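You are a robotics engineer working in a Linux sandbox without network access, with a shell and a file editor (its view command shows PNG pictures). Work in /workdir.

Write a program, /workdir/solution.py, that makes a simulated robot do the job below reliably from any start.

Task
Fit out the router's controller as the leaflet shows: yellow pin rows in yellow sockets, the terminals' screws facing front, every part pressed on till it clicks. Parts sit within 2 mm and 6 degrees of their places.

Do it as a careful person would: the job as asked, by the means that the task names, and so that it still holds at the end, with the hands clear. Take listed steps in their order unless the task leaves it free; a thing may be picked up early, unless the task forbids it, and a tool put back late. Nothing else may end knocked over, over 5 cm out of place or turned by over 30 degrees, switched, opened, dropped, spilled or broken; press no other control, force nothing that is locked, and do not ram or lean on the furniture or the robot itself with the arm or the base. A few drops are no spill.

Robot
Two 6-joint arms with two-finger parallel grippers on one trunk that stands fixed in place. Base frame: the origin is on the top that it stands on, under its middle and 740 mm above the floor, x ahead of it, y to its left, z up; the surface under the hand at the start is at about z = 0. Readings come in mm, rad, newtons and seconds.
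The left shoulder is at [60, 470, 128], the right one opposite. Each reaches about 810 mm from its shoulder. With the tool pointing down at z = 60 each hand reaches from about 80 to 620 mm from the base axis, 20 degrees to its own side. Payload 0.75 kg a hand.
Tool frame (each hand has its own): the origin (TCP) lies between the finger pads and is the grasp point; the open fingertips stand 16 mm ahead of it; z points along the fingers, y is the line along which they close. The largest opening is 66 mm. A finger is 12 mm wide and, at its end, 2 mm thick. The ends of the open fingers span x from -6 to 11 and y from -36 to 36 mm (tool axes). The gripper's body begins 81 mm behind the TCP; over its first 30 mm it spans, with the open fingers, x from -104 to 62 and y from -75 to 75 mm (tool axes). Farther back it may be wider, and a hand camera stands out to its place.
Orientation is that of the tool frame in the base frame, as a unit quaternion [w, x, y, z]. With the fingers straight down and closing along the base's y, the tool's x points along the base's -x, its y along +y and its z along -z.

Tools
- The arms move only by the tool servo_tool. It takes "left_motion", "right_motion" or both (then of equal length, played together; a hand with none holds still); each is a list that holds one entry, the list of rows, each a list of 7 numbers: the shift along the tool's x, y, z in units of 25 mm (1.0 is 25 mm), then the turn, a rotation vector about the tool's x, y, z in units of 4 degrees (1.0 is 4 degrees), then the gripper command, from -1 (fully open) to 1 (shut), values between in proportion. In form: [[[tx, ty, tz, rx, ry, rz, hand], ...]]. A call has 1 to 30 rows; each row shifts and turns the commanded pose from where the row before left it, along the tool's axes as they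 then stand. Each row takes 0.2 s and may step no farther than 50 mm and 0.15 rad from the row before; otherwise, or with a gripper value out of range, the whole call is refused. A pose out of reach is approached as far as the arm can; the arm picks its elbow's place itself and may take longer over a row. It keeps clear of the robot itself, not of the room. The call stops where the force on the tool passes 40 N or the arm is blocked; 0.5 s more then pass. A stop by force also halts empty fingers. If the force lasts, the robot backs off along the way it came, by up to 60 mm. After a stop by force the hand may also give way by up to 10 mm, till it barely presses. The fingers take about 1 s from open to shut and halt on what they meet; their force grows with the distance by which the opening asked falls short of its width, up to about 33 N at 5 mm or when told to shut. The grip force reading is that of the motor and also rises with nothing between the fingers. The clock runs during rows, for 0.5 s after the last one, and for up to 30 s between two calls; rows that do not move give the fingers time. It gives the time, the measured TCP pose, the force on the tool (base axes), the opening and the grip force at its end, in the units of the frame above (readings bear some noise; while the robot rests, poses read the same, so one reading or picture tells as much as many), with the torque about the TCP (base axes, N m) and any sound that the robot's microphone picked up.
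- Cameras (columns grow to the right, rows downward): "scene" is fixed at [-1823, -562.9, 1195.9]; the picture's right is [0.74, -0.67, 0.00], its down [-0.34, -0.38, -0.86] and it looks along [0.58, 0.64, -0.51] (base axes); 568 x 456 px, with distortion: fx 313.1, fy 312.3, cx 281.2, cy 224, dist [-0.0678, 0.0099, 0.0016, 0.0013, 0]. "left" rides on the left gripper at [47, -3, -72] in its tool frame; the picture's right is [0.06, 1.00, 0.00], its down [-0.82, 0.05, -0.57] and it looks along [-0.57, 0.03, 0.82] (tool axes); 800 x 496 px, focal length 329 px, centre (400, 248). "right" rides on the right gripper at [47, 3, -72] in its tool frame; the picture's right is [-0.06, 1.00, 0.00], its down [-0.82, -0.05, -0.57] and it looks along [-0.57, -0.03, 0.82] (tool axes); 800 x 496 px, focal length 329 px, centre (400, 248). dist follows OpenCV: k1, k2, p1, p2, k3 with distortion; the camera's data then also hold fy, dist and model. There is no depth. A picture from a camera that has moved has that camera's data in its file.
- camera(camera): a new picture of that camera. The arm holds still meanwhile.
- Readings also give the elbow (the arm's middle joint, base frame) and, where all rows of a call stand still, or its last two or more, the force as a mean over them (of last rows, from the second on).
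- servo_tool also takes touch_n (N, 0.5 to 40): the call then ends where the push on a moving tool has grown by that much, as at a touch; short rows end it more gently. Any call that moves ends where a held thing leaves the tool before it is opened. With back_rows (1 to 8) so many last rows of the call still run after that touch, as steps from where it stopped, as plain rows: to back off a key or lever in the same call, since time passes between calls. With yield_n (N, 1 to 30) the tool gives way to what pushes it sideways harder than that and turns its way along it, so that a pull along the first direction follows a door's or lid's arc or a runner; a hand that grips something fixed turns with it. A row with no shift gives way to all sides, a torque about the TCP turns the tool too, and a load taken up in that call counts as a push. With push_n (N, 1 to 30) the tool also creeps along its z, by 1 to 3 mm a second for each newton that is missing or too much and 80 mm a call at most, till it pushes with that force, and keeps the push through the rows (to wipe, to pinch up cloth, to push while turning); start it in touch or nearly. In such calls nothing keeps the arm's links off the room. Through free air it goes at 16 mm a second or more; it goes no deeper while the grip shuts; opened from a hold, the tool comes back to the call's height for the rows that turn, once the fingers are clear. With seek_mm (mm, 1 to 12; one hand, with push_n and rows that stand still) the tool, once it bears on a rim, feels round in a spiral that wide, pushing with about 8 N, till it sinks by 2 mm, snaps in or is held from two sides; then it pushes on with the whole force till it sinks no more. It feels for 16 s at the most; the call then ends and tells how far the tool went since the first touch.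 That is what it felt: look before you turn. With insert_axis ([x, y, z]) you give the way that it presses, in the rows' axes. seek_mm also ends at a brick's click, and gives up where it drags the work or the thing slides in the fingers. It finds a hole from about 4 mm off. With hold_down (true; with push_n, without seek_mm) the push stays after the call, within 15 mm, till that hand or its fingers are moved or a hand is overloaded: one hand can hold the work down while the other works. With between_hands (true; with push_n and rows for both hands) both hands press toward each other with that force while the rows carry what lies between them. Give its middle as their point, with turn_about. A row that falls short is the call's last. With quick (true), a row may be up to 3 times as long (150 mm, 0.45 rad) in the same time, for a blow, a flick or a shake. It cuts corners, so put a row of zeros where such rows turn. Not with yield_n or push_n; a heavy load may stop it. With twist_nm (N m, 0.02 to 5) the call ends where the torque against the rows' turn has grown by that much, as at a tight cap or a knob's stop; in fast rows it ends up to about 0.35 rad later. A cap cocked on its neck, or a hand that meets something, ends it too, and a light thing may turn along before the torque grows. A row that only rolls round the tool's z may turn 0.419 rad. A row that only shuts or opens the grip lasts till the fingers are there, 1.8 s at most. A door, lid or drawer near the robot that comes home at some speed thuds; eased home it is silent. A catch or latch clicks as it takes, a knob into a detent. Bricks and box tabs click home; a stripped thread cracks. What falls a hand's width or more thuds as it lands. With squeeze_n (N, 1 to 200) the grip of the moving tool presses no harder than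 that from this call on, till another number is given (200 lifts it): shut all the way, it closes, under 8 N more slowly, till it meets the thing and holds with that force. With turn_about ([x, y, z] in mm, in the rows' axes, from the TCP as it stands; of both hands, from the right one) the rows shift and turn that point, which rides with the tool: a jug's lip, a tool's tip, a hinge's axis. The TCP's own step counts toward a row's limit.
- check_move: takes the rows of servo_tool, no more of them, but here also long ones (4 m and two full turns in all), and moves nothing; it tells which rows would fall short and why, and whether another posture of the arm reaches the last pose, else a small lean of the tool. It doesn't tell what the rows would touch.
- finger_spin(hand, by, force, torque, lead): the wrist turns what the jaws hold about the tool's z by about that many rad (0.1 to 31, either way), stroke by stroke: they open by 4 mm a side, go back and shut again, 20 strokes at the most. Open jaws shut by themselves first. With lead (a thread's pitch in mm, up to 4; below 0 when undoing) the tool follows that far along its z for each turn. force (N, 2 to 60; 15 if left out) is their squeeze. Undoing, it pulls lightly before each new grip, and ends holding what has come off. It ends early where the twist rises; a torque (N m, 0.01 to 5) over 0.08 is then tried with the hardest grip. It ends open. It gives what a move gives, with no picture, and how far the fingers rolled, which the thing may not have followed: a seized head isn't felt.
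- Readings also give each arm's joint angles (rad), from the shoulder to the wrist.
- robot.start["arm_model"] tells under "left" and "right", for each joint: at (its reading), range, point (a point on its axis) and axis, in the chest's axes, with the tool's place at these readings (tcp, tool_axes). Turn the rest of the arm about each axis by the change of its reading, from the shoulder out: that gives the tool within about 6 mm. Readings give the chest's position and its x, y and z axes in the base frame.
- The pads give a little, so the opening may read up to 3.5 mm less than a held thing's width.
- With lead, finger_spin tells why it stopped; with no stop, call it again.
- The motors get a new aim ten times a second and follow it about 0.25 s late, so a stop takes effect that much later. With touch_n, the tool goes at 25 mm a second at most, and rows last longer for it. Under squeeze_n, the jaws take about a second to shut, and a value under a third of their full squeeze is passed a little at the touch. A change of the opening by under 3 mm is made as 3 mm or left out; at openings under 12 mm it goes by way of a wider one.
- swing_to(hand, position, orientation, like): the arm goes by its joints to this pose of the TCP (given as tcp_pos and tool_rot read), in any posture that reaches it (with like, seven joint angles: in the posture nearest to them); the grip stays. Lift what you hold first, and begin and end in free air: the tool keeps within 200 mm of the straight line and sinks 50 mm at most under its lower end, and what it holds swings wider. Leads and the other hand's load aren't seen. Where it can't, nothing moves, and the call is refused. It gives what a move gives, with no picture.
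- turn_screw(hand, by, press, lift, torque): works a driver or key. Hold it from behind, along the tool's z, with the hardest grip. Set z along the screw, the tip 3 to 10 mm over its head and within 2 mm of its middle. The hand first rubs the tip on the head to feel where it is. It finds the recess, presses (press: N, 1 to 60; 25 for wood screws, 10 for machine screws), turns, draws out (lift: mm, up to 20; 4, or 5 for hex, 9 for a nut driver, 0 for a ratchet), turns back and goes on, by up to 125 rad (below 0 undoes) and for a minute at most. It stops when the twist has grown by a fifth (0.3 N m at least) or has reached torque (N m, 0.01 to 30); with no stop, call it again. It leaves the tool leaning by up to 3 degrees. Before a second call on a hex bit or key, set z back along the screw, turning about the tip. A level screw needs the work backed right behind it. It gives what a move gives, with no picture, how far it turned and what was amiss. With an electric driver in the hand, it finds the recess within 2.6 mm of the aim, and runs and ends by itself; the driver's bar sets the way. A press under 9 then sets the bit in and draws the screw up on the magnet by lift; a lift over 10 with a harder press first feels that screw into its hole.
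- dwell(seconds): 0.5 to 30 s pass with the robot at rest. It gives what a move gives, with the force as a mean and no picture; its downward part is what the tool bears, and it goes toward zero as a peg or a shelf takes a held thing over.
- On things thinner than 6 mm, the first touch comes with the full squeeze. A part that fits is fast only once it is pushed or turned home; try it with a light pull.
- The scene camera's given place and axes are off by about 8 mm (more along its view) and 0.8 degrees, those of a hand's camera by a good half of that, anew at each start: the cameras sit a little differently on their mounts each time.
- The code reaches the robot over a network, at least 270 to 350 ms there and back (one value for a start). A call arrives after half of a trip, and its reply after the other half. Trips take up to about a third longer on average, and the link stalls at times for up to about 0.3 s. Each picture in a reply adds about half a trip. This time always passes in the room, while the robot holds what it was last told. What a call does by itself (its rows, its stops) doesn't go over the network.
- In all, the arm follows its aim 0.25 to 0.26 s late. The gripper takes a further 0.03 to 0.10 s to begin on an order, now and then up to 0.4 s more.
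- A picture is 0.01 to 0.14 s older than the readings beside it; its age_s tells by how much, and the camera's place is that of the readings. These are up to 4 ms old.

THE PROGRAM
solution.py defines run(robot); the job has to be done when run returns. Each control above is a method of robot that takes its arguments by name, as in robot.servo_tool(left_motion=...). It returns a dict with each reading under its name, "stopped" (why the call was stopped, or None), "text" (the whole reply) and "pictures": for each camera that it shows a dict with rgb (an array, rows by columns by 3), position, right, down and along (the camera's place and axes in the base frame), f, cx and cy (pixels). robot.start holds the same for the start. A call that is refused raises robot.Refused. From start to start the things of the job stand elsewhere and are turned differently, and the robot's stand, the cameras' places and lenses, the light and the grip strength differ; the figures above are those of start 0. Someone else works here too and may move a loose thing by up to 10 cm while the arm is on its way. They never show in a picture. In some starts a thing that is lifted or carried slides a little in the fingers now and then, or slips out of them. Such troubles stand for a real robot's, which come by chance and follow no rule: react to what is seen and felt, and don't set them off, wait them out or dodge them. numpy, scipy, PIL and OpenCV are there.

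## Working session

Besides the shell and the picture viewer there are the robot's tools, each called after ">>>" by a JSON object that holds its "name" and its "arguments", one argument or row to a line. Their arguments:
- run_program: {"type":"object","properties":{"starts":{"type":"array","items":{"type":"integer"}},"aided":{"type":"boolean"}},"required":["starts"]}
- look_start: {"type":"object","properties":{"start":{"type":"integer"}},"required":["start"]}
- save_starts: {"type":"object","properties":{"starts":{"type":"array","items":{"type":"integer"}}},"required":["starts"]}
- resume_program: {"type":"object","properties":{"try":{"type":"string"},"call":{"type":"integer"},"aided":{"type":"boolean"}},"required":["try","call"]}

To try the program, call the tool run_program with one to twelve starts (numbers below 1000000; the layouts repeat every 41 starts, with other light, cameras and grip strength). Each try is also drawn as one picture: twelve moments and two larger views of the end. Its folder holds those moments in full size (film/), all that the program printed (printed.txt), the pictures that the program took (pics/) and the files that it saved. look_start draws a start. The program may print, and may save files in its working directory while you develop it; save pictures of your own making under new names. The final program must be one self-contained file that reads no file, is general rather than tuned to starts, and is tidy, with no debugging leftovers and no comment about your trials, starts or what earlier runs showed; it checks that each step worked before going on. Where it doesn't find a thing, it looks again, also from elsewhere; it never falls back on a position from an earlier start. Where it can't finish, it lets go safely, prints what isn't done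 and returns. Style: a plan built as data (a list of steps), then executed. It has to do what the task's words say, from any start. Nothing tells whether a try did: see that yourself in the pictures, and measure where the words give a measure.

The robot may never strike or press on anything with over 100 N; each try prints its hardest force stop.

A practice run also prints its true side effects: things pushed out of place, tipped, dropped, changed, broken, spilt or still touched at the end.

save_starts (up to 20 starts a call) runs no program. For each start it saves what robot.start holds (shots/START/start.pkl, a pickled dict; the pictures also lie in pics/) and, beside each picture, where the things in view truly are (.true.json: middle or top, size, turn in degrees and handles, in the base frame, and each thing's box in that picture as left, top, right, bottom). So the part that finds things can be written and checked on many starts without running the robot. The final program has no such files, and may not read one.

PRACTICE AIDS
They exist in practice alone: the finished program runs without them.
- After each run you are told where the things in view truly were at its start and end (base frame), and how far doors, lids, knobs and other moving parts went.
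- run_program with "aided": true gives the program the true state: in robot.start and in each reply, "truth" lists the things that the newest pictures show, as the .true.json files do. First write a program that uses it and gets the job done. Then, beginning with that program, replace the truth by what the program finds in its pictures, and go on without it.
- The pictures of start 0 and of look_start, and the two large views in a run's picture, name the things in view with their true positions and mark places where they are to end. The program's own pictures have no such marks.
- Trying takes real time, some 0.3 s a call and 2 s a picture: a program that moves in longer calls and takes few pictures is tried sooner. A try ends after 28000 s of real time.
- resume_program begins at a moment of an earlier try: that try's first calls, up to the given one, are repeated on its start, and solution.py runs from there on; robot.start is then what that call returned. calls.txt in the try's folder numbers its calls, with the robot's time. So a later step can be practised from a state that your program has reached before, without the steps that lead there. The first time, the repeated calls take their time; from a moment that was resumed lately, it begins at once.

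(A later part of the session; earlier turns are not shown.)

```bash
cd /workdir/dev; ls; wc -l src/*; cat mk.sh; cat src/j_planner.py
```

```text
arm0.py
base0.py
bmodel.py
board1.pkl
board2.pkl
cal1.pkl
cal7.pkl
chk.py
dv.py
e1.py
e2.py
e3.py
e4.py
e5.py
e6.py
e7.py
e8.py
e9.py
geo.py
kin.py
lv.py
mk.sh
ov.py
pm2.py
pmodel.py
pp.pkl
rec.py
res.sh
s.sh
sm.py
src
src_v1
src_v2
src_v3
sub.py
t1.py
t10.py
t11.py
t12.py
t13.py
t14.py
t15.py
t16.py
t17.py
t18.py
t19.py
t2.py
t20.py
t21.py
t22.py
t23.py
t24.py
t25.py
t26.py
t27.py
t28.py
t29.py
t3.py
t30.py
t31.py
t4.py
t40.py
t41.py
t42.py
t43.py
t44.py
t45.py
t46.py
t47.py
t48.py
t49.py
t5.py
t50.py
t51.py
t6.py
t60.py
t61.py
t62.py
t63.py
t64.py
t65.py
t66.py
t67.py
t68.py
t7.py
t70.py
t71.py
t72.py
t73.py
t74.py
t75.py
t76.py
t8.py
t9.py
tr.py
tr2.py
v.py
   131 src/a_geo.py
   226 src/b_shapes.py
   163 src/c_vision.py
   138 src/d_models.py
    69 src/e_find.py
    92 src/f_search.py
    77 src/g_calibration.py
   213 src/h_scene.py
   161 src/i_arm.py
   365 src/j_planner.py
   239 src/k_cell.py
   289 src/l_job.py
    16 src/m_plan.py
    16 src/x_run.py
  2195 total
#!/bin/bash
# mk.sh experiment.py : sources + recorder + experiment
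cd /workdir/dev; cat src/[a-w]_*.py rec.py "$@" > ../solution.py; python3 -m py_compile ../solution.py && wc -l ../solution.py; rm -rf ../__pycache__


# ---------------------------------------------------------------- grasps

FINGERTIP = np.array([2.6, 0., 16.])


class Grasp:
    """A way to hold a part: the tool's pose in the part's frame, the width held, and how unsteady the hold is."""

    def __init__(self, T, width, cost=0.):
        self.T, self.width, self.cost = T, round(width, 1), cost

    def hand(self, *spares):
        return apply(self.T, np.concatenate([hand_corners(self.width + spares[0])]
                                            + [finger_corners(self.width + spare) for spare in spares[1:]]))


@functools.lru_cache(None)
def grasps(kind):
    """All ways in which the fingertips can lie on one of a part's pads."""
    found, hull, grid = [], Solids(kind.hull), np.linspace(-.95, .95, 20)
    angles = range(-30, 31, 15) if kind.stands else range(-180, 180, 15)
    for axis, pad, cost in kind.pads:
        middle, half, along = pad.mean(0), np.ptp(pad, axis=0) / 2, EYE[1 - axis]
        face = middle + half * (grid[:, None, None] * along + grid[:, None] * UP).reshape(-1, 3)
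        for angle, across in itertools.product(np.radians(angles), (EYE[axis], -EYE[axis])):
            ahead = along * np.sin(angle) - UP * np.cos(angle)
            R = np.array([np.cross(across, ahead), across, ahead]).T
            wide, width, deep = half @ np.abs(R) * [1, 2, 1]
            for depth, aside in itertools.product((3.3, 4.6, 6.5, 9, 12), (0,) if kind.stands else (0, -3.5, 3.5, -7, 7)):
                if depth > 2 * deep + 3 or abs(aside) > max(wide - 2, 0):
                    continue
                T = pose(R, middle + R @ ([aside, 0, depth - deep] - FINGERTIP))
                x, _, z = (FINGERTIP - apply(inv(T), face)).T
                touched = (z > 1.5) & (np.abs(x) < 4.7 + .28 * z)
                area = touched.mean() * 4 * half[2] * (half @ along)
                if area > 9 and Solids(apply(T, finger_corners(width + 1, front=17))).clearance(hull, 1) > 0:
                    found.append(Grasp(T, width, cost + 28 / area + .05 * abs(face[touched].mean(0) @ along)))
    spins = kind.twins[:len(kind.twins) // 2] if kind.shape.round[0] else kind.twins[:1]
    return [Grasp(spin @ grasp.T, grasp.width, grasp.cost) for spin in spins for grasp in found]


# ---------------------------------------------------------------- planning

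EASY_LOW = np.array([-2.9, -1.7, .58, -2.9, .22, -2.92])
EASY_HIGH = np.array([2.9, 1.16, 2.85, 2.9, 2.1, 2.92])
ROBOT = Solids(STAND)
OTHER = {'left': 'right', 'right': 'left'}
HOVER, STAND_OFF = 38., 60.
MEETING_TURNS = [rz(a) @ ry(tilt) @ rz(roll - a) @ DOWN for tilt in (0, 22, 45, 68, 90)
                 for a in range(0, 360 if tilt else 1, 30) for roll in range(0, 360, 20)]
MEETING_PLACES = [(x, y, 175) for x in (210, 280) for y in (-90, 0, 90)]


def strain(q):
    """How near the joints are to their ends; infinite beyond them."""
    room = -np.ones(1) if q is None else np.minimum(q - EASY_LOW, EASY_HIGH - q)
    return np.inf if room.min() < 0 else float((np.maximum(1 - room / .3, 0) ** 2).sum())


def shortfall(value, wanted):
    return max(1 - value / wanted, 0) ** 2


def home(side):
    return pose(DOWN, (280, np.sign(SHOULDER[side][1]) * 390, 270))


class Option:
    """One arm's grasp of a part at some place, the opening to come and go with, and what speaks against it.

    approach is the tool's pose in the part's frame before the fingers shut; seat and twin tell where the part goes.
    """

    def __init__(self, cost, side, grasp, opening):
        self.cost, self.side, self.grasp, self.opening = cost, side, grasp, opening
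        self.approach, self.seat, self.twin = grasp.T, None, None


def cheapest_first(options):
    return sorted(filter(None, options), key=lambda option: option.cost)


class Planner:
    """Works out grasps, hand-overs, views and routes that keep clear of everything known."""

    def __init__(self, scene, arms):
        self.scene, self.arms, self.calibration = scene, arms, scene.calibration

    def room(self, *without, arm=None):
        bodies = [SURROUNDINGS, STAND, self.scene.obstacles(*without, *(arm.part for arm in self.arms.values()))]
        if arm:
            other = self.arms[OTHER[arm.side]]
            bodies.append(other.bodies(other.q))
        return Solids(np.concatenate(bodies))

    def reach(self, side, *poses):
        return max(strain(self.calibration.joints(side, T)) for T in poses)

    def option(self, side, place, grasp, room, slack=0.):
        """How well a hand can be on a part that rests at this place, if it can."""
        T = place @ grasp.T
        if T[2, 2] > -.76 or strain(inverse(side, T @ shift(z=-10))) > 9 and norm(T[:3, 3] - SHOULDER[side]) > 720:
            return None
        cost = grasp.cost + 4 * (1 + T[2, 2]) + self.reach(side, T, T @ shift(z=-HOVER), shift(z=HOVER) @ T)
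        if cost == np.inf:
            return None
        cost += max(norm(T[:2, 3] - SHOULDER[side][:2]) - 540, 0) / 100
        body = Solids(apply(T, hand_corners(grasp.width + 8)[2:])).clearance(room, 15)
        tips = Solids(apply(T, finger_corners(grasp.width + 4.5))).clearance(room, 2)
        if body < 2 - slack or tips < .2 - slack:
            return None
        openings = []
        for spare, penalty in ((14, 0), (8.5, .35), (4.5, 1.2)):
            opening = min(grasp.width + spare, WIDEST)
            beside = Solids(apply(T, finger_corners(opening, front=13.5))).clearance(room, 3)
            openings.append((penalty + 2.5 * shortfall(beside, 2.7), opening))
            if beside > 2.5:
                break
        penalty, opening = min(openings)
        penalty += 4 * shortfall(Solids(apply(T, HAND_BODY)).clearance(ROBOT, 40), 40)
        return Option(cost + penalty + shortfall(body, 15) + .4 * shortfall(tips, 2), side, grasp, opening)

    def picks(self, side, part, place, slack):
        """The ways to take a part from a place; one that leans may be taken askew, as the fingers will right it."""
        room, options = self.room(part), []
        for grasp in grasps(part.kind):
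            slope = np.degrees(np.arcsin(np.clip((place @ grasp.T)[2, 1], -1, 1)))
            for skew in {0, np.clip(slope, -18, 18) * (8 < abs(slope) < 58)}:
                approach = grasp.T @ shift(z=13) @ pose(rx(skew)) @ shift(z=-13)
                option = self.option(side, place @ approach @ inv(grasp.T), grasp, room, slack)
                if option:
                    option.approach = approach
                    option.cost += abs(skew) / 14 + part.doubt(side, grasp)
                    options.append(option)
        return cheapest_first(options)

    def seating(self, side, grasp, seats, room, slack=0.):
        """The best of the seats for a part held in this way, if any can be reached."""
        options = []
        for seat in seats:
            for twin in seat.kind.twins:
                option = self.option(side, self.scene.fixture('board') @ seat.T @ twin, grasp, room, slack)
                if option:
                    option.seat, option.twin = seat, twin
                    option.cost += 10 * (1 + grasp.T[2, 2])
                    options.append(option)
        return min(options, key=lambda option: option.cost, default=None)

    def tamping(self, part, spot):
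        """The best way to set the fingertips on a spot of a part's top."""
        width, room = {'cover': 42, 'fan': 24}.get(part.kind.name, 0), self.room(part)
        above = np.r_[spot + [0, .52 * width], 100]
        top = np.r_[spot, 100 - part.kind.shape.cast(above, np.array([[1e-4, 1e-4, -1]]))[0][0]]
        tips = [Grasp(pose(rz(a) @ ry(tilt) @ DOWN, top) @ shift(*-FINGERTIP), width)
                for a in range(0, 360, 90) for tilt in (0, -15, 15)]
        options = cheapest_first(self.option(side, part.T, grasp, room, 2) for side in self.arms for grasp in tips)
        if not options:
            raise Trouble(f'the top of the {part.kind.name} cannot be reached')
        return options[0]

    def seatings(self, side, part, seats):
        room = self.room(part)
        options = [self.seating(side, grasp, seats, room) for grasp in grasps(part.kind) if grasp.T[2, 2] < -.76]
        for option in filter(None, options):
            option.cost += part.doubt(side, option.grasp)
        return cheapest_first(options)

    def blocker(self, seats, held=None):
        """A loose part that is in the way of these seats, if there is one."""
        above = Solids([apply(self.scene.fixture('board') @ shift(z=z) @ seat.T, seat.kind.hull) for seat in seats for z in (0, 15)])
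        near = [(Solids(part.hull).clearance(above, 60), part) for part in self.scene.loose()
                if part.trust > .3 and part is not held]
        distance, part = min(near, key=lambda pair: pair[0], default=(60, None))
        if distance < 8 or (distance < 60 and not any(self.seatings(side, Part(seats[0].kind), seats) for side in self.arms)):
            return part
        return None

    @staticmethod
    def crossing(giver, taker):
        """The cost of two hands holding one part at once, and the opening that the second comes with."""
        if giver.T[:3, 2] @ taker.T[:3, 2] > .4:
            return np.inf, None
        first, choices = Solids(giver.hand(2, 9)), []
        for spare, penalty in ((14, 0), (9, .35)):
            hand = taker.hand(spare, 2)
            fingers = Solids(hand).clearance(first, 4)
            if fingers > .8:
                body = Solids(hand[4:-2]).clearance(first, 20)
                choices.append((penalty + 2.5 * shortfall(fingers, 4) + shortfall(body, 20), taker.width + spare))
            if not .8 < fingers < 3:
                break
        return min(choices, default=(np.inf, None))

    def best_pair(self, firsts, seconds, tries=2500):
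        """The cheapest pair of a giver's and a taker's option, with the taker's opening for the hand-over."""
        best = (np.inf, None, None, None)
        pairs = [(a.cost + b.cost, a, b) for a in firsts for b in seconds if a.grasp.T[:3, 2] @ b.grasp.T[:3, 2] < .4]
        for cost, a, b in sorted(pairs, key=lambda pair: pair[0])[:tries]:
            if cost > best[0] - .15:
                break
            extra, opening = self.crossing(a.grasp, b.grasp)
            if cost + extra < best[0]:
                best = cost + extra, a, b, opening
        return best

    def from_table(self, part, place, seats):
        """The best way to pick a part up, counting what has to follow: its cost and the option."""
        ways, room = [], self.room(part)
        for slack in (0, 1.2, 2.4):
            picks = {side: self.picks(side, part, place, slack) for side in self.arms}
            if any(picks.values()):
                break
        for side, options in picks.items():
            for pick in options:
                if ways and pick.cost + pick.grasp.cost > min(way[0] for way in ways):
                    break
                seating = self.seating(side, pick.grasp, seats, room) if pick.grasp.T[2, 2] < -.76 else None
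                ways.append((pick.cost + (seating.cost if seating else 12 + pick.cost), pick))
        for side, options in picks.items():
            if options and not part.kind.stands and min(way[0] for way in ways) > 6:
                cost, pick, _, _ = self.best_pair(options, self.seatings(OTHER[side], part, seats))
                ways.append((cost + 3, pick))
        return min(ways, key=lambda way: way[0], default=(np.inf, None))

    def free_spots(self, part):
        """Level places with room around them, those that both hands reach well first."""
        room, spots = self.room(), []
        size = part.kind.shape.radius + 3
        for x, y in itertools.product(range(90, 460, 30), range(-360, 361, 30)):
            corners = block((x - size, x + size), (y - size, y + size), (0, 1))
            level = self.scene.ground(corners[0])
            if all(self.scene.ground(corner) == level for corner in corners[:4]):
                near = np.maximum(room.low - [x, y, 0], [x, y, 0] - room.high)[room.high[:, 2] > level + 1, :2]
                spare = norm(np.maximum(near, 0)).min() - size
                if spare > 0 and norm(self.scene.fixture('board')[:2, 3] - [x, y]) > 120:
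                    spots.append((6 * shortfall(spare, 50) + np.hypot((x - 240) / 200, y / 130), (x, y, level)))
        return [spot for _, spot in sorted(spots)]

    def depot(self, arm, grasp):
        """Where and how to lay a held part down so that it is easy to take from there: its pose, and the option."""
        part, room, choices = arm.part, self.room(), []
        middle, seats = part.kind.shape.middle, self.scene.open_seats(part.kind)
        turns = [*(STANDING[::6] if part.kind.stands else FLAT[::3]), *(rz(a) @ DOWN @ grasp.T[:3, :3].T for a in range(0, 360, 90))]
        for rank, spot in enumerate(self.free_spots(part)):
            for R in turns:
                points = (part.kind.hull.reshape(-1, 3) - middle) @ R.T
                lowest = points[:, 2].min()
                fall = max(lowest - 1 - ((apply(grasp.T, finger_corners(grasp.width + 4.5)) - middle) @ R[2]).min(), 0)
                place = pose(R, np.add(spot, (fall - lowest) * UP) - R @ middle)
                option = self.option(arm.side, place, grasp, room, 1.5) if fall < 20 else None
                if option:
                    footing = np.ptp(points[points[:, 2] < lowest + 2.5, :2] @ R[:2], axis=0)
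                    option.cost += .1 * rank + 12 * (np.sort(footing)[1] < -.6 * lowest) + 2 * (R[2, 2] < .9) + 3 * fall
                    choices.append((place, option))
            if choices and rank > 2:
                break
        best, back = [], None if choices else self.option(arm.side, part.found_at, grasp, room, 3)
        if back:
            return part.found_at, back
        for place, option in sorted(choices, key=lambda choice: choice[1].cost):
            if len(best) < 6 and all(gap(place, other)[1] > 40 for _, other, _ in best):
                best.append((option.cost + min(self.from_table(part, place, seats)[0], 40), place, option))
        if not best:
            raise Trouble(f'there is no room to lay the {part.kind.name} down')
        return min(best, key=lambda choice: choice[0])[1:]

    def meeting(self, giver, taker, grasp):
        """Where to hold a part so that the other hand can take it with this grasp: the giver's readings."""
        between, choices = inv(grasp.T) @ inv(giver.hold), []
        for R, place in itertools.product(MEETING_TURNS, MEETING_PLACES):
            T = pose(R, place)
            given = T @ between
            if given[2, 2] < .3 and given[1, 2] * SHOULDER[giver.side][1] < 150:
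                qs = inverse(taker.side, T), inverse(giver.side, given)
                cost = sum(map(strain, qs))
                if cost < np.inf:
                    choices.append((cost + .5 * R[2, 2] + sum(.1 * q[3] ** 2 + .03 * q[5] ** 2 + .5 * shortfall(q[4], .9)
                                                              for q in qs), T, given))
        room = self.room()
        for _, T, given in sorted(choices, key=lambda choice: choice[0])[:60]:
            if (self.reach(taker.side, T, T @ shift(z=-STAND_OFF)) < 1.5
                    and self.reach(giver.side, given, given @ shift(z=-STAND_OFF)) < 1.5):
                qs = self.calibration.joints(giver.side, given), self.calibration.joints(taker.side, T)
                a, b = giver.bodies(qs[0]), taker.bodies(qs[1])
                if (min(Solids(a).clearance(room), Solids(b).clearance(room)) > 24
                        and min(Solids(a[:1]).clearance(Solids(b)), Solids(b[:1]).clearance(Solids(a))) > 24):
                    return qs[0]
        raise Trouble('the hands cannot meet')

    def view(self, centre, distances, earlier, part=None, holder=None):
        """An arm and its readings for a clear, slanting look at a place, unlike the earlier directions.

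        A part that is held is looked at by the other arm, from low down and across the holder's line of sight.
        """
        choices, arms, tilts = [], self.arms.values(), (-25, -10, 5, 20, 35)
        room = screen = self.room(part)
        if holder:
            arms, tilts = [self.arms[OTHER[holder.side]]], (20, 30, 40)
            now = holder.bodies(holder.q)
            screen = Solids(np.concatenate([room.corners, now[:1], now[3:-len(part.kind.hull)]]))
            room = Solids(np.concatenate([room.corners, now + 15 * UP, now - 25 * UP, now - HOVER * holder.tool[:3, 2]]))
        points = centre + (CORNERS * [40, 40, 0] if part is None else
                           .35 * np.ptp(part.kind.shape.points, axis=0) * CORNERS @ part.T[:3, :3].T)
        for arm, yaw, tilt, distance in itertools.product(arms, range(-180, 180, 20), tilts, distances):
            R, mount = rz(yaw) @ ry(-tilt) @ DOWN, self.scene.mounts[arm.side]
            line = R @ ry(-28) @ UP
            T = pose(R, centre - distance * line - R @ mount[:3, 3])
            q = self.calibration.joints(arm.side, T)
            if strain(q) < np.inf:
                cost = strain(q) + abs(tilt - 7) / 25 + .15 * np.abs(q - arm.q).sum() + norm(T[:2, 3] - SHOULDER[arm.side][:2]) / 400
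                cost += sum(2 * shortfall(norm(line - other), .7) for other in earlier)
                if holder:
                    cost += 6 * (1 - abs(line @ holder.tool[:3, 1])) + distance / 100
                elif part and 'terminal' in part.kind.name:
                    cost += 1.5 * (1 - abs(line @ part.T[:3, 0]))
                choices.append((cost + 4 * screen.hide((T @ mount)[:3, 3], points).mean(), arm, q, line))
        for _, arm, q, line in sorted(choices, key=lambda choice: choice[0]):
            bodies = Solids(arm.bodies(q, WIDEST))
            if bodies.clearance(room) > 16 and bodies.clearance(ROBOT, 40) > 30:
                return arm, q, line
        raise Trouble('there is no clear view')

    def route(self, arm, goal):
        """Joint readings to go through, one after the other, so as to keep clear of everything."""
        room = self.room(arm=arm)
        ends = [(self.calibration.tool(arm.side, q), Solids(arm.bodies(q)).clearance(room)) for q in (arm.q, goal)]

        def around(T):
            moves = [shift(z=45) @ T, T @ shift(z=-60), shift(z=110) @ T,
                     shift(*(70 * unit(home(arm.side)[:3, 3] - T[:3, 3]) + 50 * UP)) @ T]
            return [q for q in (self.calibration.joints(arm.side, T) for T in moves) if strain(q) < np.inf]

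        @functools.lru_cache(None)
        def clear(i, j):
            for q in np.linspace(nodes[i], nodes[j], 3 + int(np.abs(nodes[i] - nodes[j]) @ [30, 30, 22, 12, 12, 7]))[1:]:
                at = self.calibration.tool(arm.side, q)
                need = min([20] + [had - 2.5 + .25 * max(gap(T, at)[0] - 4, 0) for T, had in ends])
                if Solids(arm.bodies(q)).clearance(room, 21) < need:
                    return False
            return True

        leaving, coming = around(ends[0][0]), around(ends[1][0])
        hubs = [np.r_[inverse(arm.side, shift(x, -np.sign(SHOULDER[arm.side][1]) * y) @ home(arm.side))[:5], roll]
                for x, y in ((0, 0), (-50, 170)) for roll in ((arm.q[5] + goal[5]) / 2, arm.q[5], goal[5])]
        nodes, first = [arm.q, goal, *leaving, *hubs, *coming], np.cumsum([2, len(leaving), len(hubs), len(coming)])
        stages = [[()] + [(i,) for i in range(a, b)] for a, b in zip(first, first[1:])]
        paths = [(0, *a, *b, *c, 1) for a, b, c in itertools.product(*stages)]
        for path in sorted(paths, key=lambda path: sum(.4 + np.abs(nodes[i] - nodes[j]).max() for i, j in zip(path, path[1:]))):
            if all(clear(i, j) for i, j in zip(path, path[1:])):
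                return [nodes[i] for i in path[1:]]
        trees, chance = ({0: (0,)}, {1: (1,)}), np.random.default_rng(len(nodes))
        for turn in range(1200):
            tree, other = trees[turn % 2], trees[1 - turn % 2]
            i = chance.choice(list(tree))
            nodes.append(nodes[i] + chance.normal(0, [1, .7, 1, 1.5, 1.5, 1.5]) * chance.choice([.04, .12, .3]))
            new = len(nodes) - 1
            if strain(nodes[new]) < np.inf and clear(i, new):
                tree[new] = tree[i] + (new,)
                j = min(other, key=lambda j: norm(nodes[j] - nodes[new]))
                if clear(new, j):
                    path = tree[new] + other[j][::-1]
                    return [nodes[i] for i in (path[::-1] if turn % 2 else path)[1:]]
        raise Trouble(f'the {arm.side} arm has no clear way')
```

```bash
cd /workdir/dev; cat src/i_arm.py; cat src/l_job.py
```

```text
# ---------------------------------------------------------------- the arms

SAG = np.array([0, 3.3, 2.2, 0, 0, 0]) * 1e-3
STIFFNESS = np.array([145., 225., 280., 53., 70., 36.])
BAND, BAND_PER_LOAD = np.array([1.4, 7.5, 4.5, .9, 1.5, 0]) * 1e-3, np.array([0, 1.4, 0, 0, 0, 0]) * 1e-3
WIGGLE = np.outer([-1, 1, -1, 1, 0], np.radians([0, 0, 0, 0, 0, 1.4]))
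SIGNS = {'left': np.array([-1, 1, 1, -1, 1, -1]), 'right': np.ones(6)}
WIDEST = 66.


class Trouble(Exception):
    """A step did not work out."""


def eased(rows):
    """Shares of a way that takes so many rows at full speed, starting and ending gently."""
    count = int(np.ceil(rows)) + 2
    speed = np.minimum(np.minimum(np.arange(1, count + 1) / 2, np.arange(count, 0, -1) ** 1.5 / 6), 1)
    return np.cumsum(speed) / speed.sum()


class Arm:
    """One arm: its joint readings q, the aim that its motors were given, and the part that it holds.

    Friction keeps a joint still while its aim is within a band, so moves lead by that much and then let up.
    Very small steps are not passed on to the motors, so the last rows of a move also wiggle the wrist a little.
    """

    def __init__(self, robot, side, calibration):
        self.robot, self.side, self.calibration = robot, side, calibration
        self.q = self.opening = self.part = self.hold = None
        self.bias, self.band, self.clicks = np.zeros(6), BAND.copy(), 0
        self.read(robot.start)
        self.aim, self.sure, self.width = self.q, False, WIDEST
        self.mount = inv(forward(side, self.q)) @ camera_pose(robot.start['pictures'][side])

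    @property
    def tool(self):
        return self.calibration.tool(self.side, self.q)

    @property
    def grasp(self):
        return Grasp(inv(self.hold), self.opening + 1)

    def bodies(self, q, opening=None):
        """Forearm, hand and load at these readings."""
        _, points, _ = chain(self.side, self.calibration.true_joints(self.side, q))
        hand = [hand_corners(round(opening or max(self.width, self.opening)))]
        if self.part:
            hand.append(apply(self.hold, self.part.kind.hull))
        return np.concatenate([beam(points[2], points[3], 42)[None], apply(self.calibration.tool(self.side, q), np.concatenate(hand))])

    def neutral(self, q):
        """The aim at which the motors just bear the arm's weight at these readings."""
        return q - SAG * weight_torques(self.side, q) + self.bias

    def friction(self, loads):
        return self.band + BAND_PER_LOAD * np.abs(loads)

    def read(self, reply):
        """The joint readings are rounded more coarsely than the tool's place, which therefore refines them."""
        q = np.delete(reply[self.side + '_joint angles'], 2) * SIGNS[self.side]
        tool, points, axes = chain(self.side, q)
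        J = np.cross(axes, tool[:3, 3] - points)
        self.q = q + J @ np.linalg.solve(J.T @ J + 1e4 * EYE, reply[self.side + '_tcp_pos'] - tool[:3, 3])
        self.opening = reply[self.side + '_opening']
        self.listen(reply)
        if self.part:
            self.part.T = self.tool @ self.hold

    def listen(self, reply):
        self.clicks += any(word in str(reply.get('heard')) for word in ('snap', 'click'))

    def shoot(self):
        reply = self.robot.camera(camera=self.side)
        picture = reply['pictures'][self.side]
        self.listen(reply)
        self.q = inverse(self.side, camera_pose(picture) @ inv(self.mount))
        return Shot(self.side, self.q, self.opening, picture['rgb'][::-1, ::-1])

    def settle(self):
        """In free air, make the motors' aim known again."""
        self.bias = np.zeros(6)
        aim = self.neutral(self.q)
        T = forward(self.side, aim)
        try:
            self.read(self.robot.swing_to(hand=self.side, position=T[:3, 3].tolist(),
                                          orientation=np.roll(Rotation.from_matrix(T[:3, :3]).as_quat(), 1).tolist(),
                                          like=np.insert(aim * SIGNS[self.side], 2, 0).tolist()))
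        except self.robot.Refused:
            return
        self.aim, self.sure = aim, True

    def send(self, aims):
        rows, T = [], forward(self.side, self.aim)
        for aim in aims:
            goal = forward(self.side, aim)
            mm, deg = gap(T, goal)
            for left in range(int(max(mm / 49, deg / 8.4)) + 1, 0, -1):
                x = unstep(inv(T) @ goal) / left
                rows.append(np.r_[x[:3] / 25, np.degrees(x[3:]) / 4, 1 - 2 * self.width / WIDEST].tolist())
                T = T @ step(x)
        for first in range(0, len(rows), 30):
            try:
                reply = self.robot.servo_tool(**{self.side + '_motion': [rows[first:first + 30]]})
                self.read(reply)
            except self.robot.Refused:
                reply = {'stopped': 'refused'}
            if reply['stopped'] or any('out of reach' in key for key in reply):
                self.aim, self.sure = self.neutral(self.q), False
                raise Trouble(f'the {self.side} arm was held up')
        self.aim = aims[-1]

    def follow(self, way, free=True):
        """Go through joint readings, one for each row; in free air, learn from where the joints come to rest."""
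        aims, before, sense = [], self.q, np.zeros(6)
        for q in way:
            moved = np.abs(q - before) > 5e-4
            sense, before = np.where(moved, np.sign(q - before), sense), np.where(moved, q, before)
            aims.append(self.neutral(q) + sense * self.friction(weight_torques(self.side, q)))
        aims = np.array(aims + aims[-1:] * 2 + [self.neutral(way[-1]) if free else aims[-1]] * 2)
        if free or not self.part or self.part.kind.shape.radius < 30:
            aims[-len(WIGGLE):] += WIGGLE
        self.send(aims)
        DEBUG('follow', None, miss=way[-1] - self.q, sense=sense, free=free, bias=self.bias.copy(), band=self.band.copy(), arm=self.side, q=self.q)
        if free:
            miss = np.clip(way[-1] - self.q, -6e-3, 6e-3)
            self.bias += .35 * miss
            self.band[1:3] = np.clip(self.band + .15 * miss * sense, 0, 2 * BAND)[1:3]

    def sweep(self, goal):
        """Go to these readings with all joints turning evenly."""
        poses = [forward(self.side, q) for q in np.linspace(self.q, goal, 9)]
        mm, deg = 8 * np.max([gap(a, b) for a, b in zip(poses, poses[1:])], 0)
        self.follow([self.q + t * (goal - self.q) for t in eased(max(mm / 44, deg / 7.8))])

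    def slide(self, T, free=True):
        """Bring the tool to a pose in a straight line; slowly if it is to touch something."""
        here = self.tool
        mm, deg = gap(here, T)
        way = [self.calibration.joints(self.side, blend(here, T, t)) for t in eased(max(mm / (12 if free else 3), deg / 6))]
        if any(q is None for q in way):
            raise Trouble(f'the {self.side} arm does not reach')
        self.follow(way, free)

    def press(self, force, point, way=(0, 0, 0)):
        """Push straight down on a point with about this force (N), the hand going a little way meanwhile."""
        _, points, axes = chain(self.side, self.q)
        torques = np.cross(axes, point - points) @ -UP / 1000
        q = self.calibration.joints(self.side, shift(*way) @ self.tool)
        if q is None:
            raise Trouble(f'the {self.side} arm does not reach')
        goal = self.neutral(q) + torques * force / STIFFNESS
        goal[1] += np.sign(force) * self.friction(weight_torques(self.side, q) - force * torques)[1]
        self.send([self.aim + t * (goal - self.aim) for t in (.3, .6, .85, 1, 1, 1, 1)])

    def grip(self, width):
        self.width = float(np.clip(width, 0, WIDEST))
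        self.send([self.aim])


# ---------------------------------------------------------------- handling the parts

PROBES = np.array([(0, 0), (0, 0), (0, .9), (0, -.9), (.9, 0), (-.9, 0)])
FORCES = (9, 16, 23, 29, 38)
SLOPE = np.radians(4.5)


class Fitter(Cell):
    """Picks parts up, passes them from hand to hand and presses them into their seats."""

    def steer(self, arm, part, approach, backs, span):
        """Bring a hand to a pose on a part, looking at the part before each stretch of the way."""
        giver = self.other(arm)
        for back in backs:
            shot, tilt = self.look(arm, masking=False), .1 if part.T[2, 2] > UPRIGHT else span / 3
            covariance, fingers = spread(span / 4, [tilt, tilt, span / 3]), NOTHING
            if giver.part:
                hand = part.T @ inv(giver.hold)
                covariance, fingers = along(hand, spread(span / 4, [1, span / 4, 1])), apply(hand, finger_outline(giver.opening + 2))
            seen = self.scene.follow(part, shot, covariance, span, fingers)
            DEBUG('close_in', shot, kind=part.kind, seen=seen, before=part.T)
            if seen.trust < .22 or gap(seen.T, part.T)[1] > 15:
                raise Trouble(f'the {part.kind.name} is not as expected')
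            part.T, span = seen.T, 5
            arm.slide(part.T @ approach @ shift(z=-back))

    def take(self, arm, part, option):
        goal, width = part.T @ option.approach, option.grasp.width
        for _ in range(3):
            if (np.abs(apply(inv(goal), arm.tool[:3, 3])) < [1.3, 1.5, 1.]).all():
                break
            arm.slide(goal, free=False)
        miss = unstep(inv(goal) @ arm.tool)
        arm.grip(0)
        DEBUG('gripped', None, opening=arm.opening, width=width, miss=miss[:3])
        if not max(width - 4.5, .6) < arm.opening < width + 2.5:
            raise Trouble(f'the grip on the {part.kind.name} is not right')
        arm.part, arm.hold = part, inv(option.grasp.T @ step(miss * [1, 0, 1, 0, 1, 0]))

    def release(self, arm, opening, back=HOVER):
        arm.part = None
        arm.grip(opening)
        arm.slide(arm.tool @ shift(z=-back))

    def pick(self, part, option):
        arm = self.arms[option.side]
        DEBUG('PICK', None, kind=part.kind, side=arm.side, cost=option.cost, at=part.centre.round(), tilt=np.degrees(np.arccos(min(part.T[2, 2],1))), width=option.grasp.width, opening=option.opening, lean=np.degrees(np.arccos(min(1,-(part.T @ option.approach)[2, 2]))))
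        arm.width = option.opening
        self.travel(arm, part.T @ option.approach @ shift(z=-HOVER))
        self.steer(arm, part, option.approach, (15, 0), 10)
        self.take(arm, part, option)
        if not part.socket:
            part.found_at = part.T
        arm.slide(shift(z=HOVER) @ arm.tool)
        self.inspect(arm, fresh=True)

    def hand_over(self, giver, option, opening):
        taker, part = self.other(giver), giver.part
        DEBUG('PASS', None, kind=part.kind, side=taker.side, cost=option.cost, width=option.grasp.width, opening=opening)
        self.travel(giver, self.planner.meeting(giver, taker, option.grasp))
        self.inspect(giver)
        taker.width = opening
        self.travel(taker, part.T @ option.approach @ shift(z=-STAND_OFF), False)
        self.steer(taker, part, option.approach, (32, 15, 0), 15)
        self.take(taker, part, option)
        self.release(giver, giver.opening + 10, STAND_OFF)
        self.park(giver)
        self.inspect(taker, fresh=True)

    def put_down(self, arm):
        part = arm.part
        place, option = self.planner.depot(arm, arm.grasp)
        DEBUG('PUT', None, kind=part.kind, side=arm.side, place=f6(place))
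        self.travel(arm, shift(z=HOVER) @ place @ inv(arm.hold))
        arm.slide(shift(z=-1) @ place @ inv(arm.hold), free=False)
        part.T, part.trust, part.socket = place, .7, None
        self.release(arm, option.opening)

    def push(self, arm, point, depth=np.inf):
        """Press harder and harder till it clicks, gives by the depth or slips sideways, and let up; tells of a click."""
        start, clicks = arm.tool[:3, 3], arm.clicks
        try:
            for force in FORCES:
                moved = arm.tool[:3, 3] - start
                if arm.clicks > clicks or -moved[2] > depth or norm(moved[:2]) > 2.5:
                    break
                arm.press(force, point, (-moved[0], -moved[1], -1))
                DEBUG('pressed', None, force=force, clicks=arm.clicks - clicks, z=arm.tool[2, 3])
            arm.press(0, point)
        except Trouble:
            pass
        return arm.clicks > clicks

    def insert(self, arm, option):
        """Set the held part on its socket and press it, till it clicks or at least stands well in."""
        part, seat, clicks = arm.part, option.seat, arm.clicks
        board, place, drift, watcher = self.scene.fixture('board'), seat.T @ option.twin, np.zeros(2), None

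        def goal(height, aside):
            if not self.planner.option(arm.side, self.scene.goal(option), arm.grasp, self.planner.room(), 3):
                raise Trouble(f'the {part.kind.name} has slid in the fingers')
            return board @ shift(*aside, seat.entry + height) @ place @ inv(arm.hold)

        self.travel(arm, goal(22, drift))
        for attempt, probe in enumerate(PROBES):
            if attempt == (0 if part.kind.name in ('cover', 'fuse') else 1):
                watcher = self.post(arm)
            if not attempt:
                board = self.gauge(arm, option, board, watcher)[0]
            arm.slide(goal(7, probe + drift))
            board = self.gauge(arm, option, board, watcher)[0]
            for allowed in (.7, .8, .9, 1.1, 1.4, 1.8):
                arm.slide(goal(2.5, probe + drift))
                arm.slide(goal(-2.5, probe + drift), free=False)
                if arm.clicks > clicks:
                    return
                miss = self.gauge(arm, option, board, watcher)[1]
                if norm(miss[:, :2] - probe).max() < allowed or miss[:, 2].max() < seat.entry - 2.5:
                    break
                drift -= .5 * np.clip(miss[:, :2].mean(0) - probe, -1.5, 1.5)
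            else:
                break
            if self.push(arm, apply(part.T, part.kind.shape.middle * UP)):
                return
            miss = self.gauge(arm, option, board, watcher)[1]
            if miss[:, 2].max() < seat.entry - 2.5 and norm(miss[:, :2].mean(0)) < 1.5:
                return
        raise Trouble(f'the {part.kind.name} does not go in')

    def tamp(self, part, height, slope=np.zeros(2)):
        """Press on a part in its socket with the fingertips: on its middle, or on its high side till that is level.

        Gives the arm, and whether it clicked.
        """
        spot = .85 * np.abs(part.kind.foot[:, :2]).max(0) * unit(slope)
        part.T = self.scene.goal(part.socket) @ shift(z=height) @ pose(rot(np.array([slope[1], -slope[0], 0])))
        part.tamps += 1
        option = self.planner.tamping(part, spot)
        arm = self.arms[option.side]
        DEBUG('TAMP', None, kind=part.kind, side=arm.side, cost=option.cost, spot=spot)
        arm.width = option.grasp.width
        self.travel(arm, part.T @ option.approach @ shift(z=-HOVER))
        self.steer(arm, part, option.approach, (15, 6), 6)
        clicks = arm.clicks
        arm.slide(shift(z=-2) @ part.T @ option.approach, free=False)
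        if arm.clicks == clicks:
            self.push(arm, apply(arm.tool, FINGERTIP), slope @ spot or np.inf)
        arm.slide(arm.tool @ shift(z=-HOVER))
        arm.grip(arm.width + 20)
        return arm, arm.clicks > clicks

    def level(self, part, arm=None):
        """See that a part that is home stands level; a fault that two views agree on is pressed out."""
        lines, faults = [], []
        for _ in range(7):
            stands, arm = self.check(arm or self.observe(part, lines), part), None
            DEBUG('STANDS', None, kind=part.kind, stands=np.r_[stands[0], np.degrees(stands[1:])] if stands is not None else None)
            if stands is None:
                continue
            faults.append(stands)
            height, *slope = np.mean(faults, 0)
            if height < 3.5 and norm(np.array(slope)) < SLOPE:
                return
            if len(faults) == 2:
                self.tamp(part, height, np.array(slope) * (norm(np.array(slope)) > SLOPE and not part.kind.stands))
                lines, faults = [], []
        print(f'The {part.kind.name} could not be seen to stand level.')

    def finish(self, part, arm, clicked):
        """Make sure that a part that has been let go in its socket is home."""
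        if not clicked:
            arm, clicked = self.tamp(part, 2)
        DEBUG('SEATED', None, clicked=clicked)
        if not clicked:
            stands = self.check(self.observe(part, []), part)
            if stands is None or stands[0] > 1.2 or part.tamps < 2:
                raise Trouble(f'the {part.kind.name} has not clicked')
        part.seat, part.T = part.socket.seat, self.scene.goal(part.socket)
        self.level(part, arm if clicked and part.kind.name != 'cover' else None)

    def seat(self, arm, option):
        part, clicks = arm.part, arm.clicks
        DEBUG('SEAT', None, kind=part.kind, side=arm.side, cost=option.cost, y=option.seat.T[1, 3], opening=option.opening, tool=f6(option.twin @ inv(arm.hold)))
        part.socket, part.tamps = option, 0
        try:
            self.insert(arm, option)
        except Trouble:
            if arm.clicks == clicks:
                raise
        self.release(arm, option.opening)
        self.finish(part, arm, arm.clicks > clicks)

    def fetch(self, seats):
        """Pick up a part for these seats, or else what is in the way; one that stands in its socket is pressed first."""
        part, boxed_in = self.planner.blocker(seats) or self.find(seats[0].kind), []
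        while part:
            before = part.T
            stands = self.check(self.observe(part, []), part) if part.socket else None
            if stands is None:
                part.T, part.socket = before, None
                self.examine(part)
            elif part.tamps < 2:
                return self.finish(part, None, False)
            else:
                part.T = part.T @ shift(z=stands[0])
            option = self.planner.from_table(part, part.T, self.scene.open_seats(part.kind))[1]
            part.failures += 1
            if option:
                part.tried.append((option.side, option.grasp.T))
                part.passes = 0
                return self.pick(part, option)
            boxed_in.append(part)
            near = [other for other in self.scene.loose() if other not in boxed_in and norm(other.centre - part.centre) < 60]
            part = min(near, key=lambda other: norm(other.centre - boxed_in[-1].centre), default=None)
        raise Trouble(f'there is no way to take hold of the {boxed_in[0].kind.name}')

    def advance(self, seats):
        """Take the next step toward filling one of these seats."""
        arm = next((arm for arm in self.arms.values() if arm.part), None)
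        if arm is None:
            return self.fetch(seats)
        part, planner = arm.part, self.planner
        part.passes += 1
        if part.kind is not seats[0].kind or part.passes > 4 or planner.blocker(seats, part):
            return self.put_down(arm)
        direct = planner.seating(arm.side, arm.grasp, seats, planner.room(), 1.5)
        if not part.kind.stands and part.passes < 4 and (direct is None or direct.cost > 4 + part.passes):
            cost, _, option, opening = planner.best_pair([Option(0, arm.side, arm.grasp, 0)],
                                                         planner.seatings(OTHER[arm.side], part, seats))
            if option and (direct is None or cost + 3 < direct.cost):
                part.tried.append((option.side, option.grasp.T))
                return self.hand_over(arm, option, opening)
        if direct is None:
            return self.put_down(arm)
        part.passes += 1
        return self.seat(arm, direct)

    def recover(self):
        """After a mishap: find out what the hands hold, and back them off from whatever they are near."""
        for arm in sorted(self.arms.values(), key=lambda arm: bool(arm.part)):
            part = arm.part
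            try:
                if part:
                    arm.grip(0)
                    if arm.opening < 1:
                        print(f'The {part.kind.name} has slipped out of the fingers.')
                        arm.part, part.T = None, shift(z=self.scene.ground(part.centre) + 8 - part.centre[2]) @ part.T
                if not arm.part and arm.width == 0:
                    arm.grip(arm.opening + 10)
                if Solids(arm.bodies(arm.q)).clearance(self.planner.room(arm=arm)) < 12:
                    arm.slide(shift(z=25) @ arm.tool if arm.part else arm.tool @ shift(z=-HOVER))
                if arm.part:
                    self.inspect(arm)
            except Trouble as trouble:
                print(f'While backing off, {trouble}.')

    def attempt(self, action, subject):
        try:
            action(subject)
        except Trouble as trouble:
            print(f'Backing off: {trouble}.')
            self.recover()

    def fit(self, name):
        """Fill all seats of one kind of part."""
        scene, kind = self.scene, KINDS[name]
        for _ in range(25 * len(scene.open_seats(kind))):
            if scene.open_seats(kind):
                self.attempt(self.advance, scene.open_seats(kind))
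        if scene.open_seats(kind):
            raise Trouble(f'the {name} could not be fitted')
        scene.parts = [part for part in scene.parts if part not in scene.loose(kind)]

    def review(self):
        """Look at every fitted part once more, as fitting its neighbours may have tilted it."""
        for part in [part for part in self.scene.parts if part.seat]:
            self.attempt(self.level, part)

    def withdraw(self):
        """Lay down whatever is still held and take both hands away."""
        for arm in list(self.arms.values()) * 2:
            try:
                if arm.part:
                    self.put_down(arm)
                self.park(arm)
            except Trouble:
                self.recover()
```

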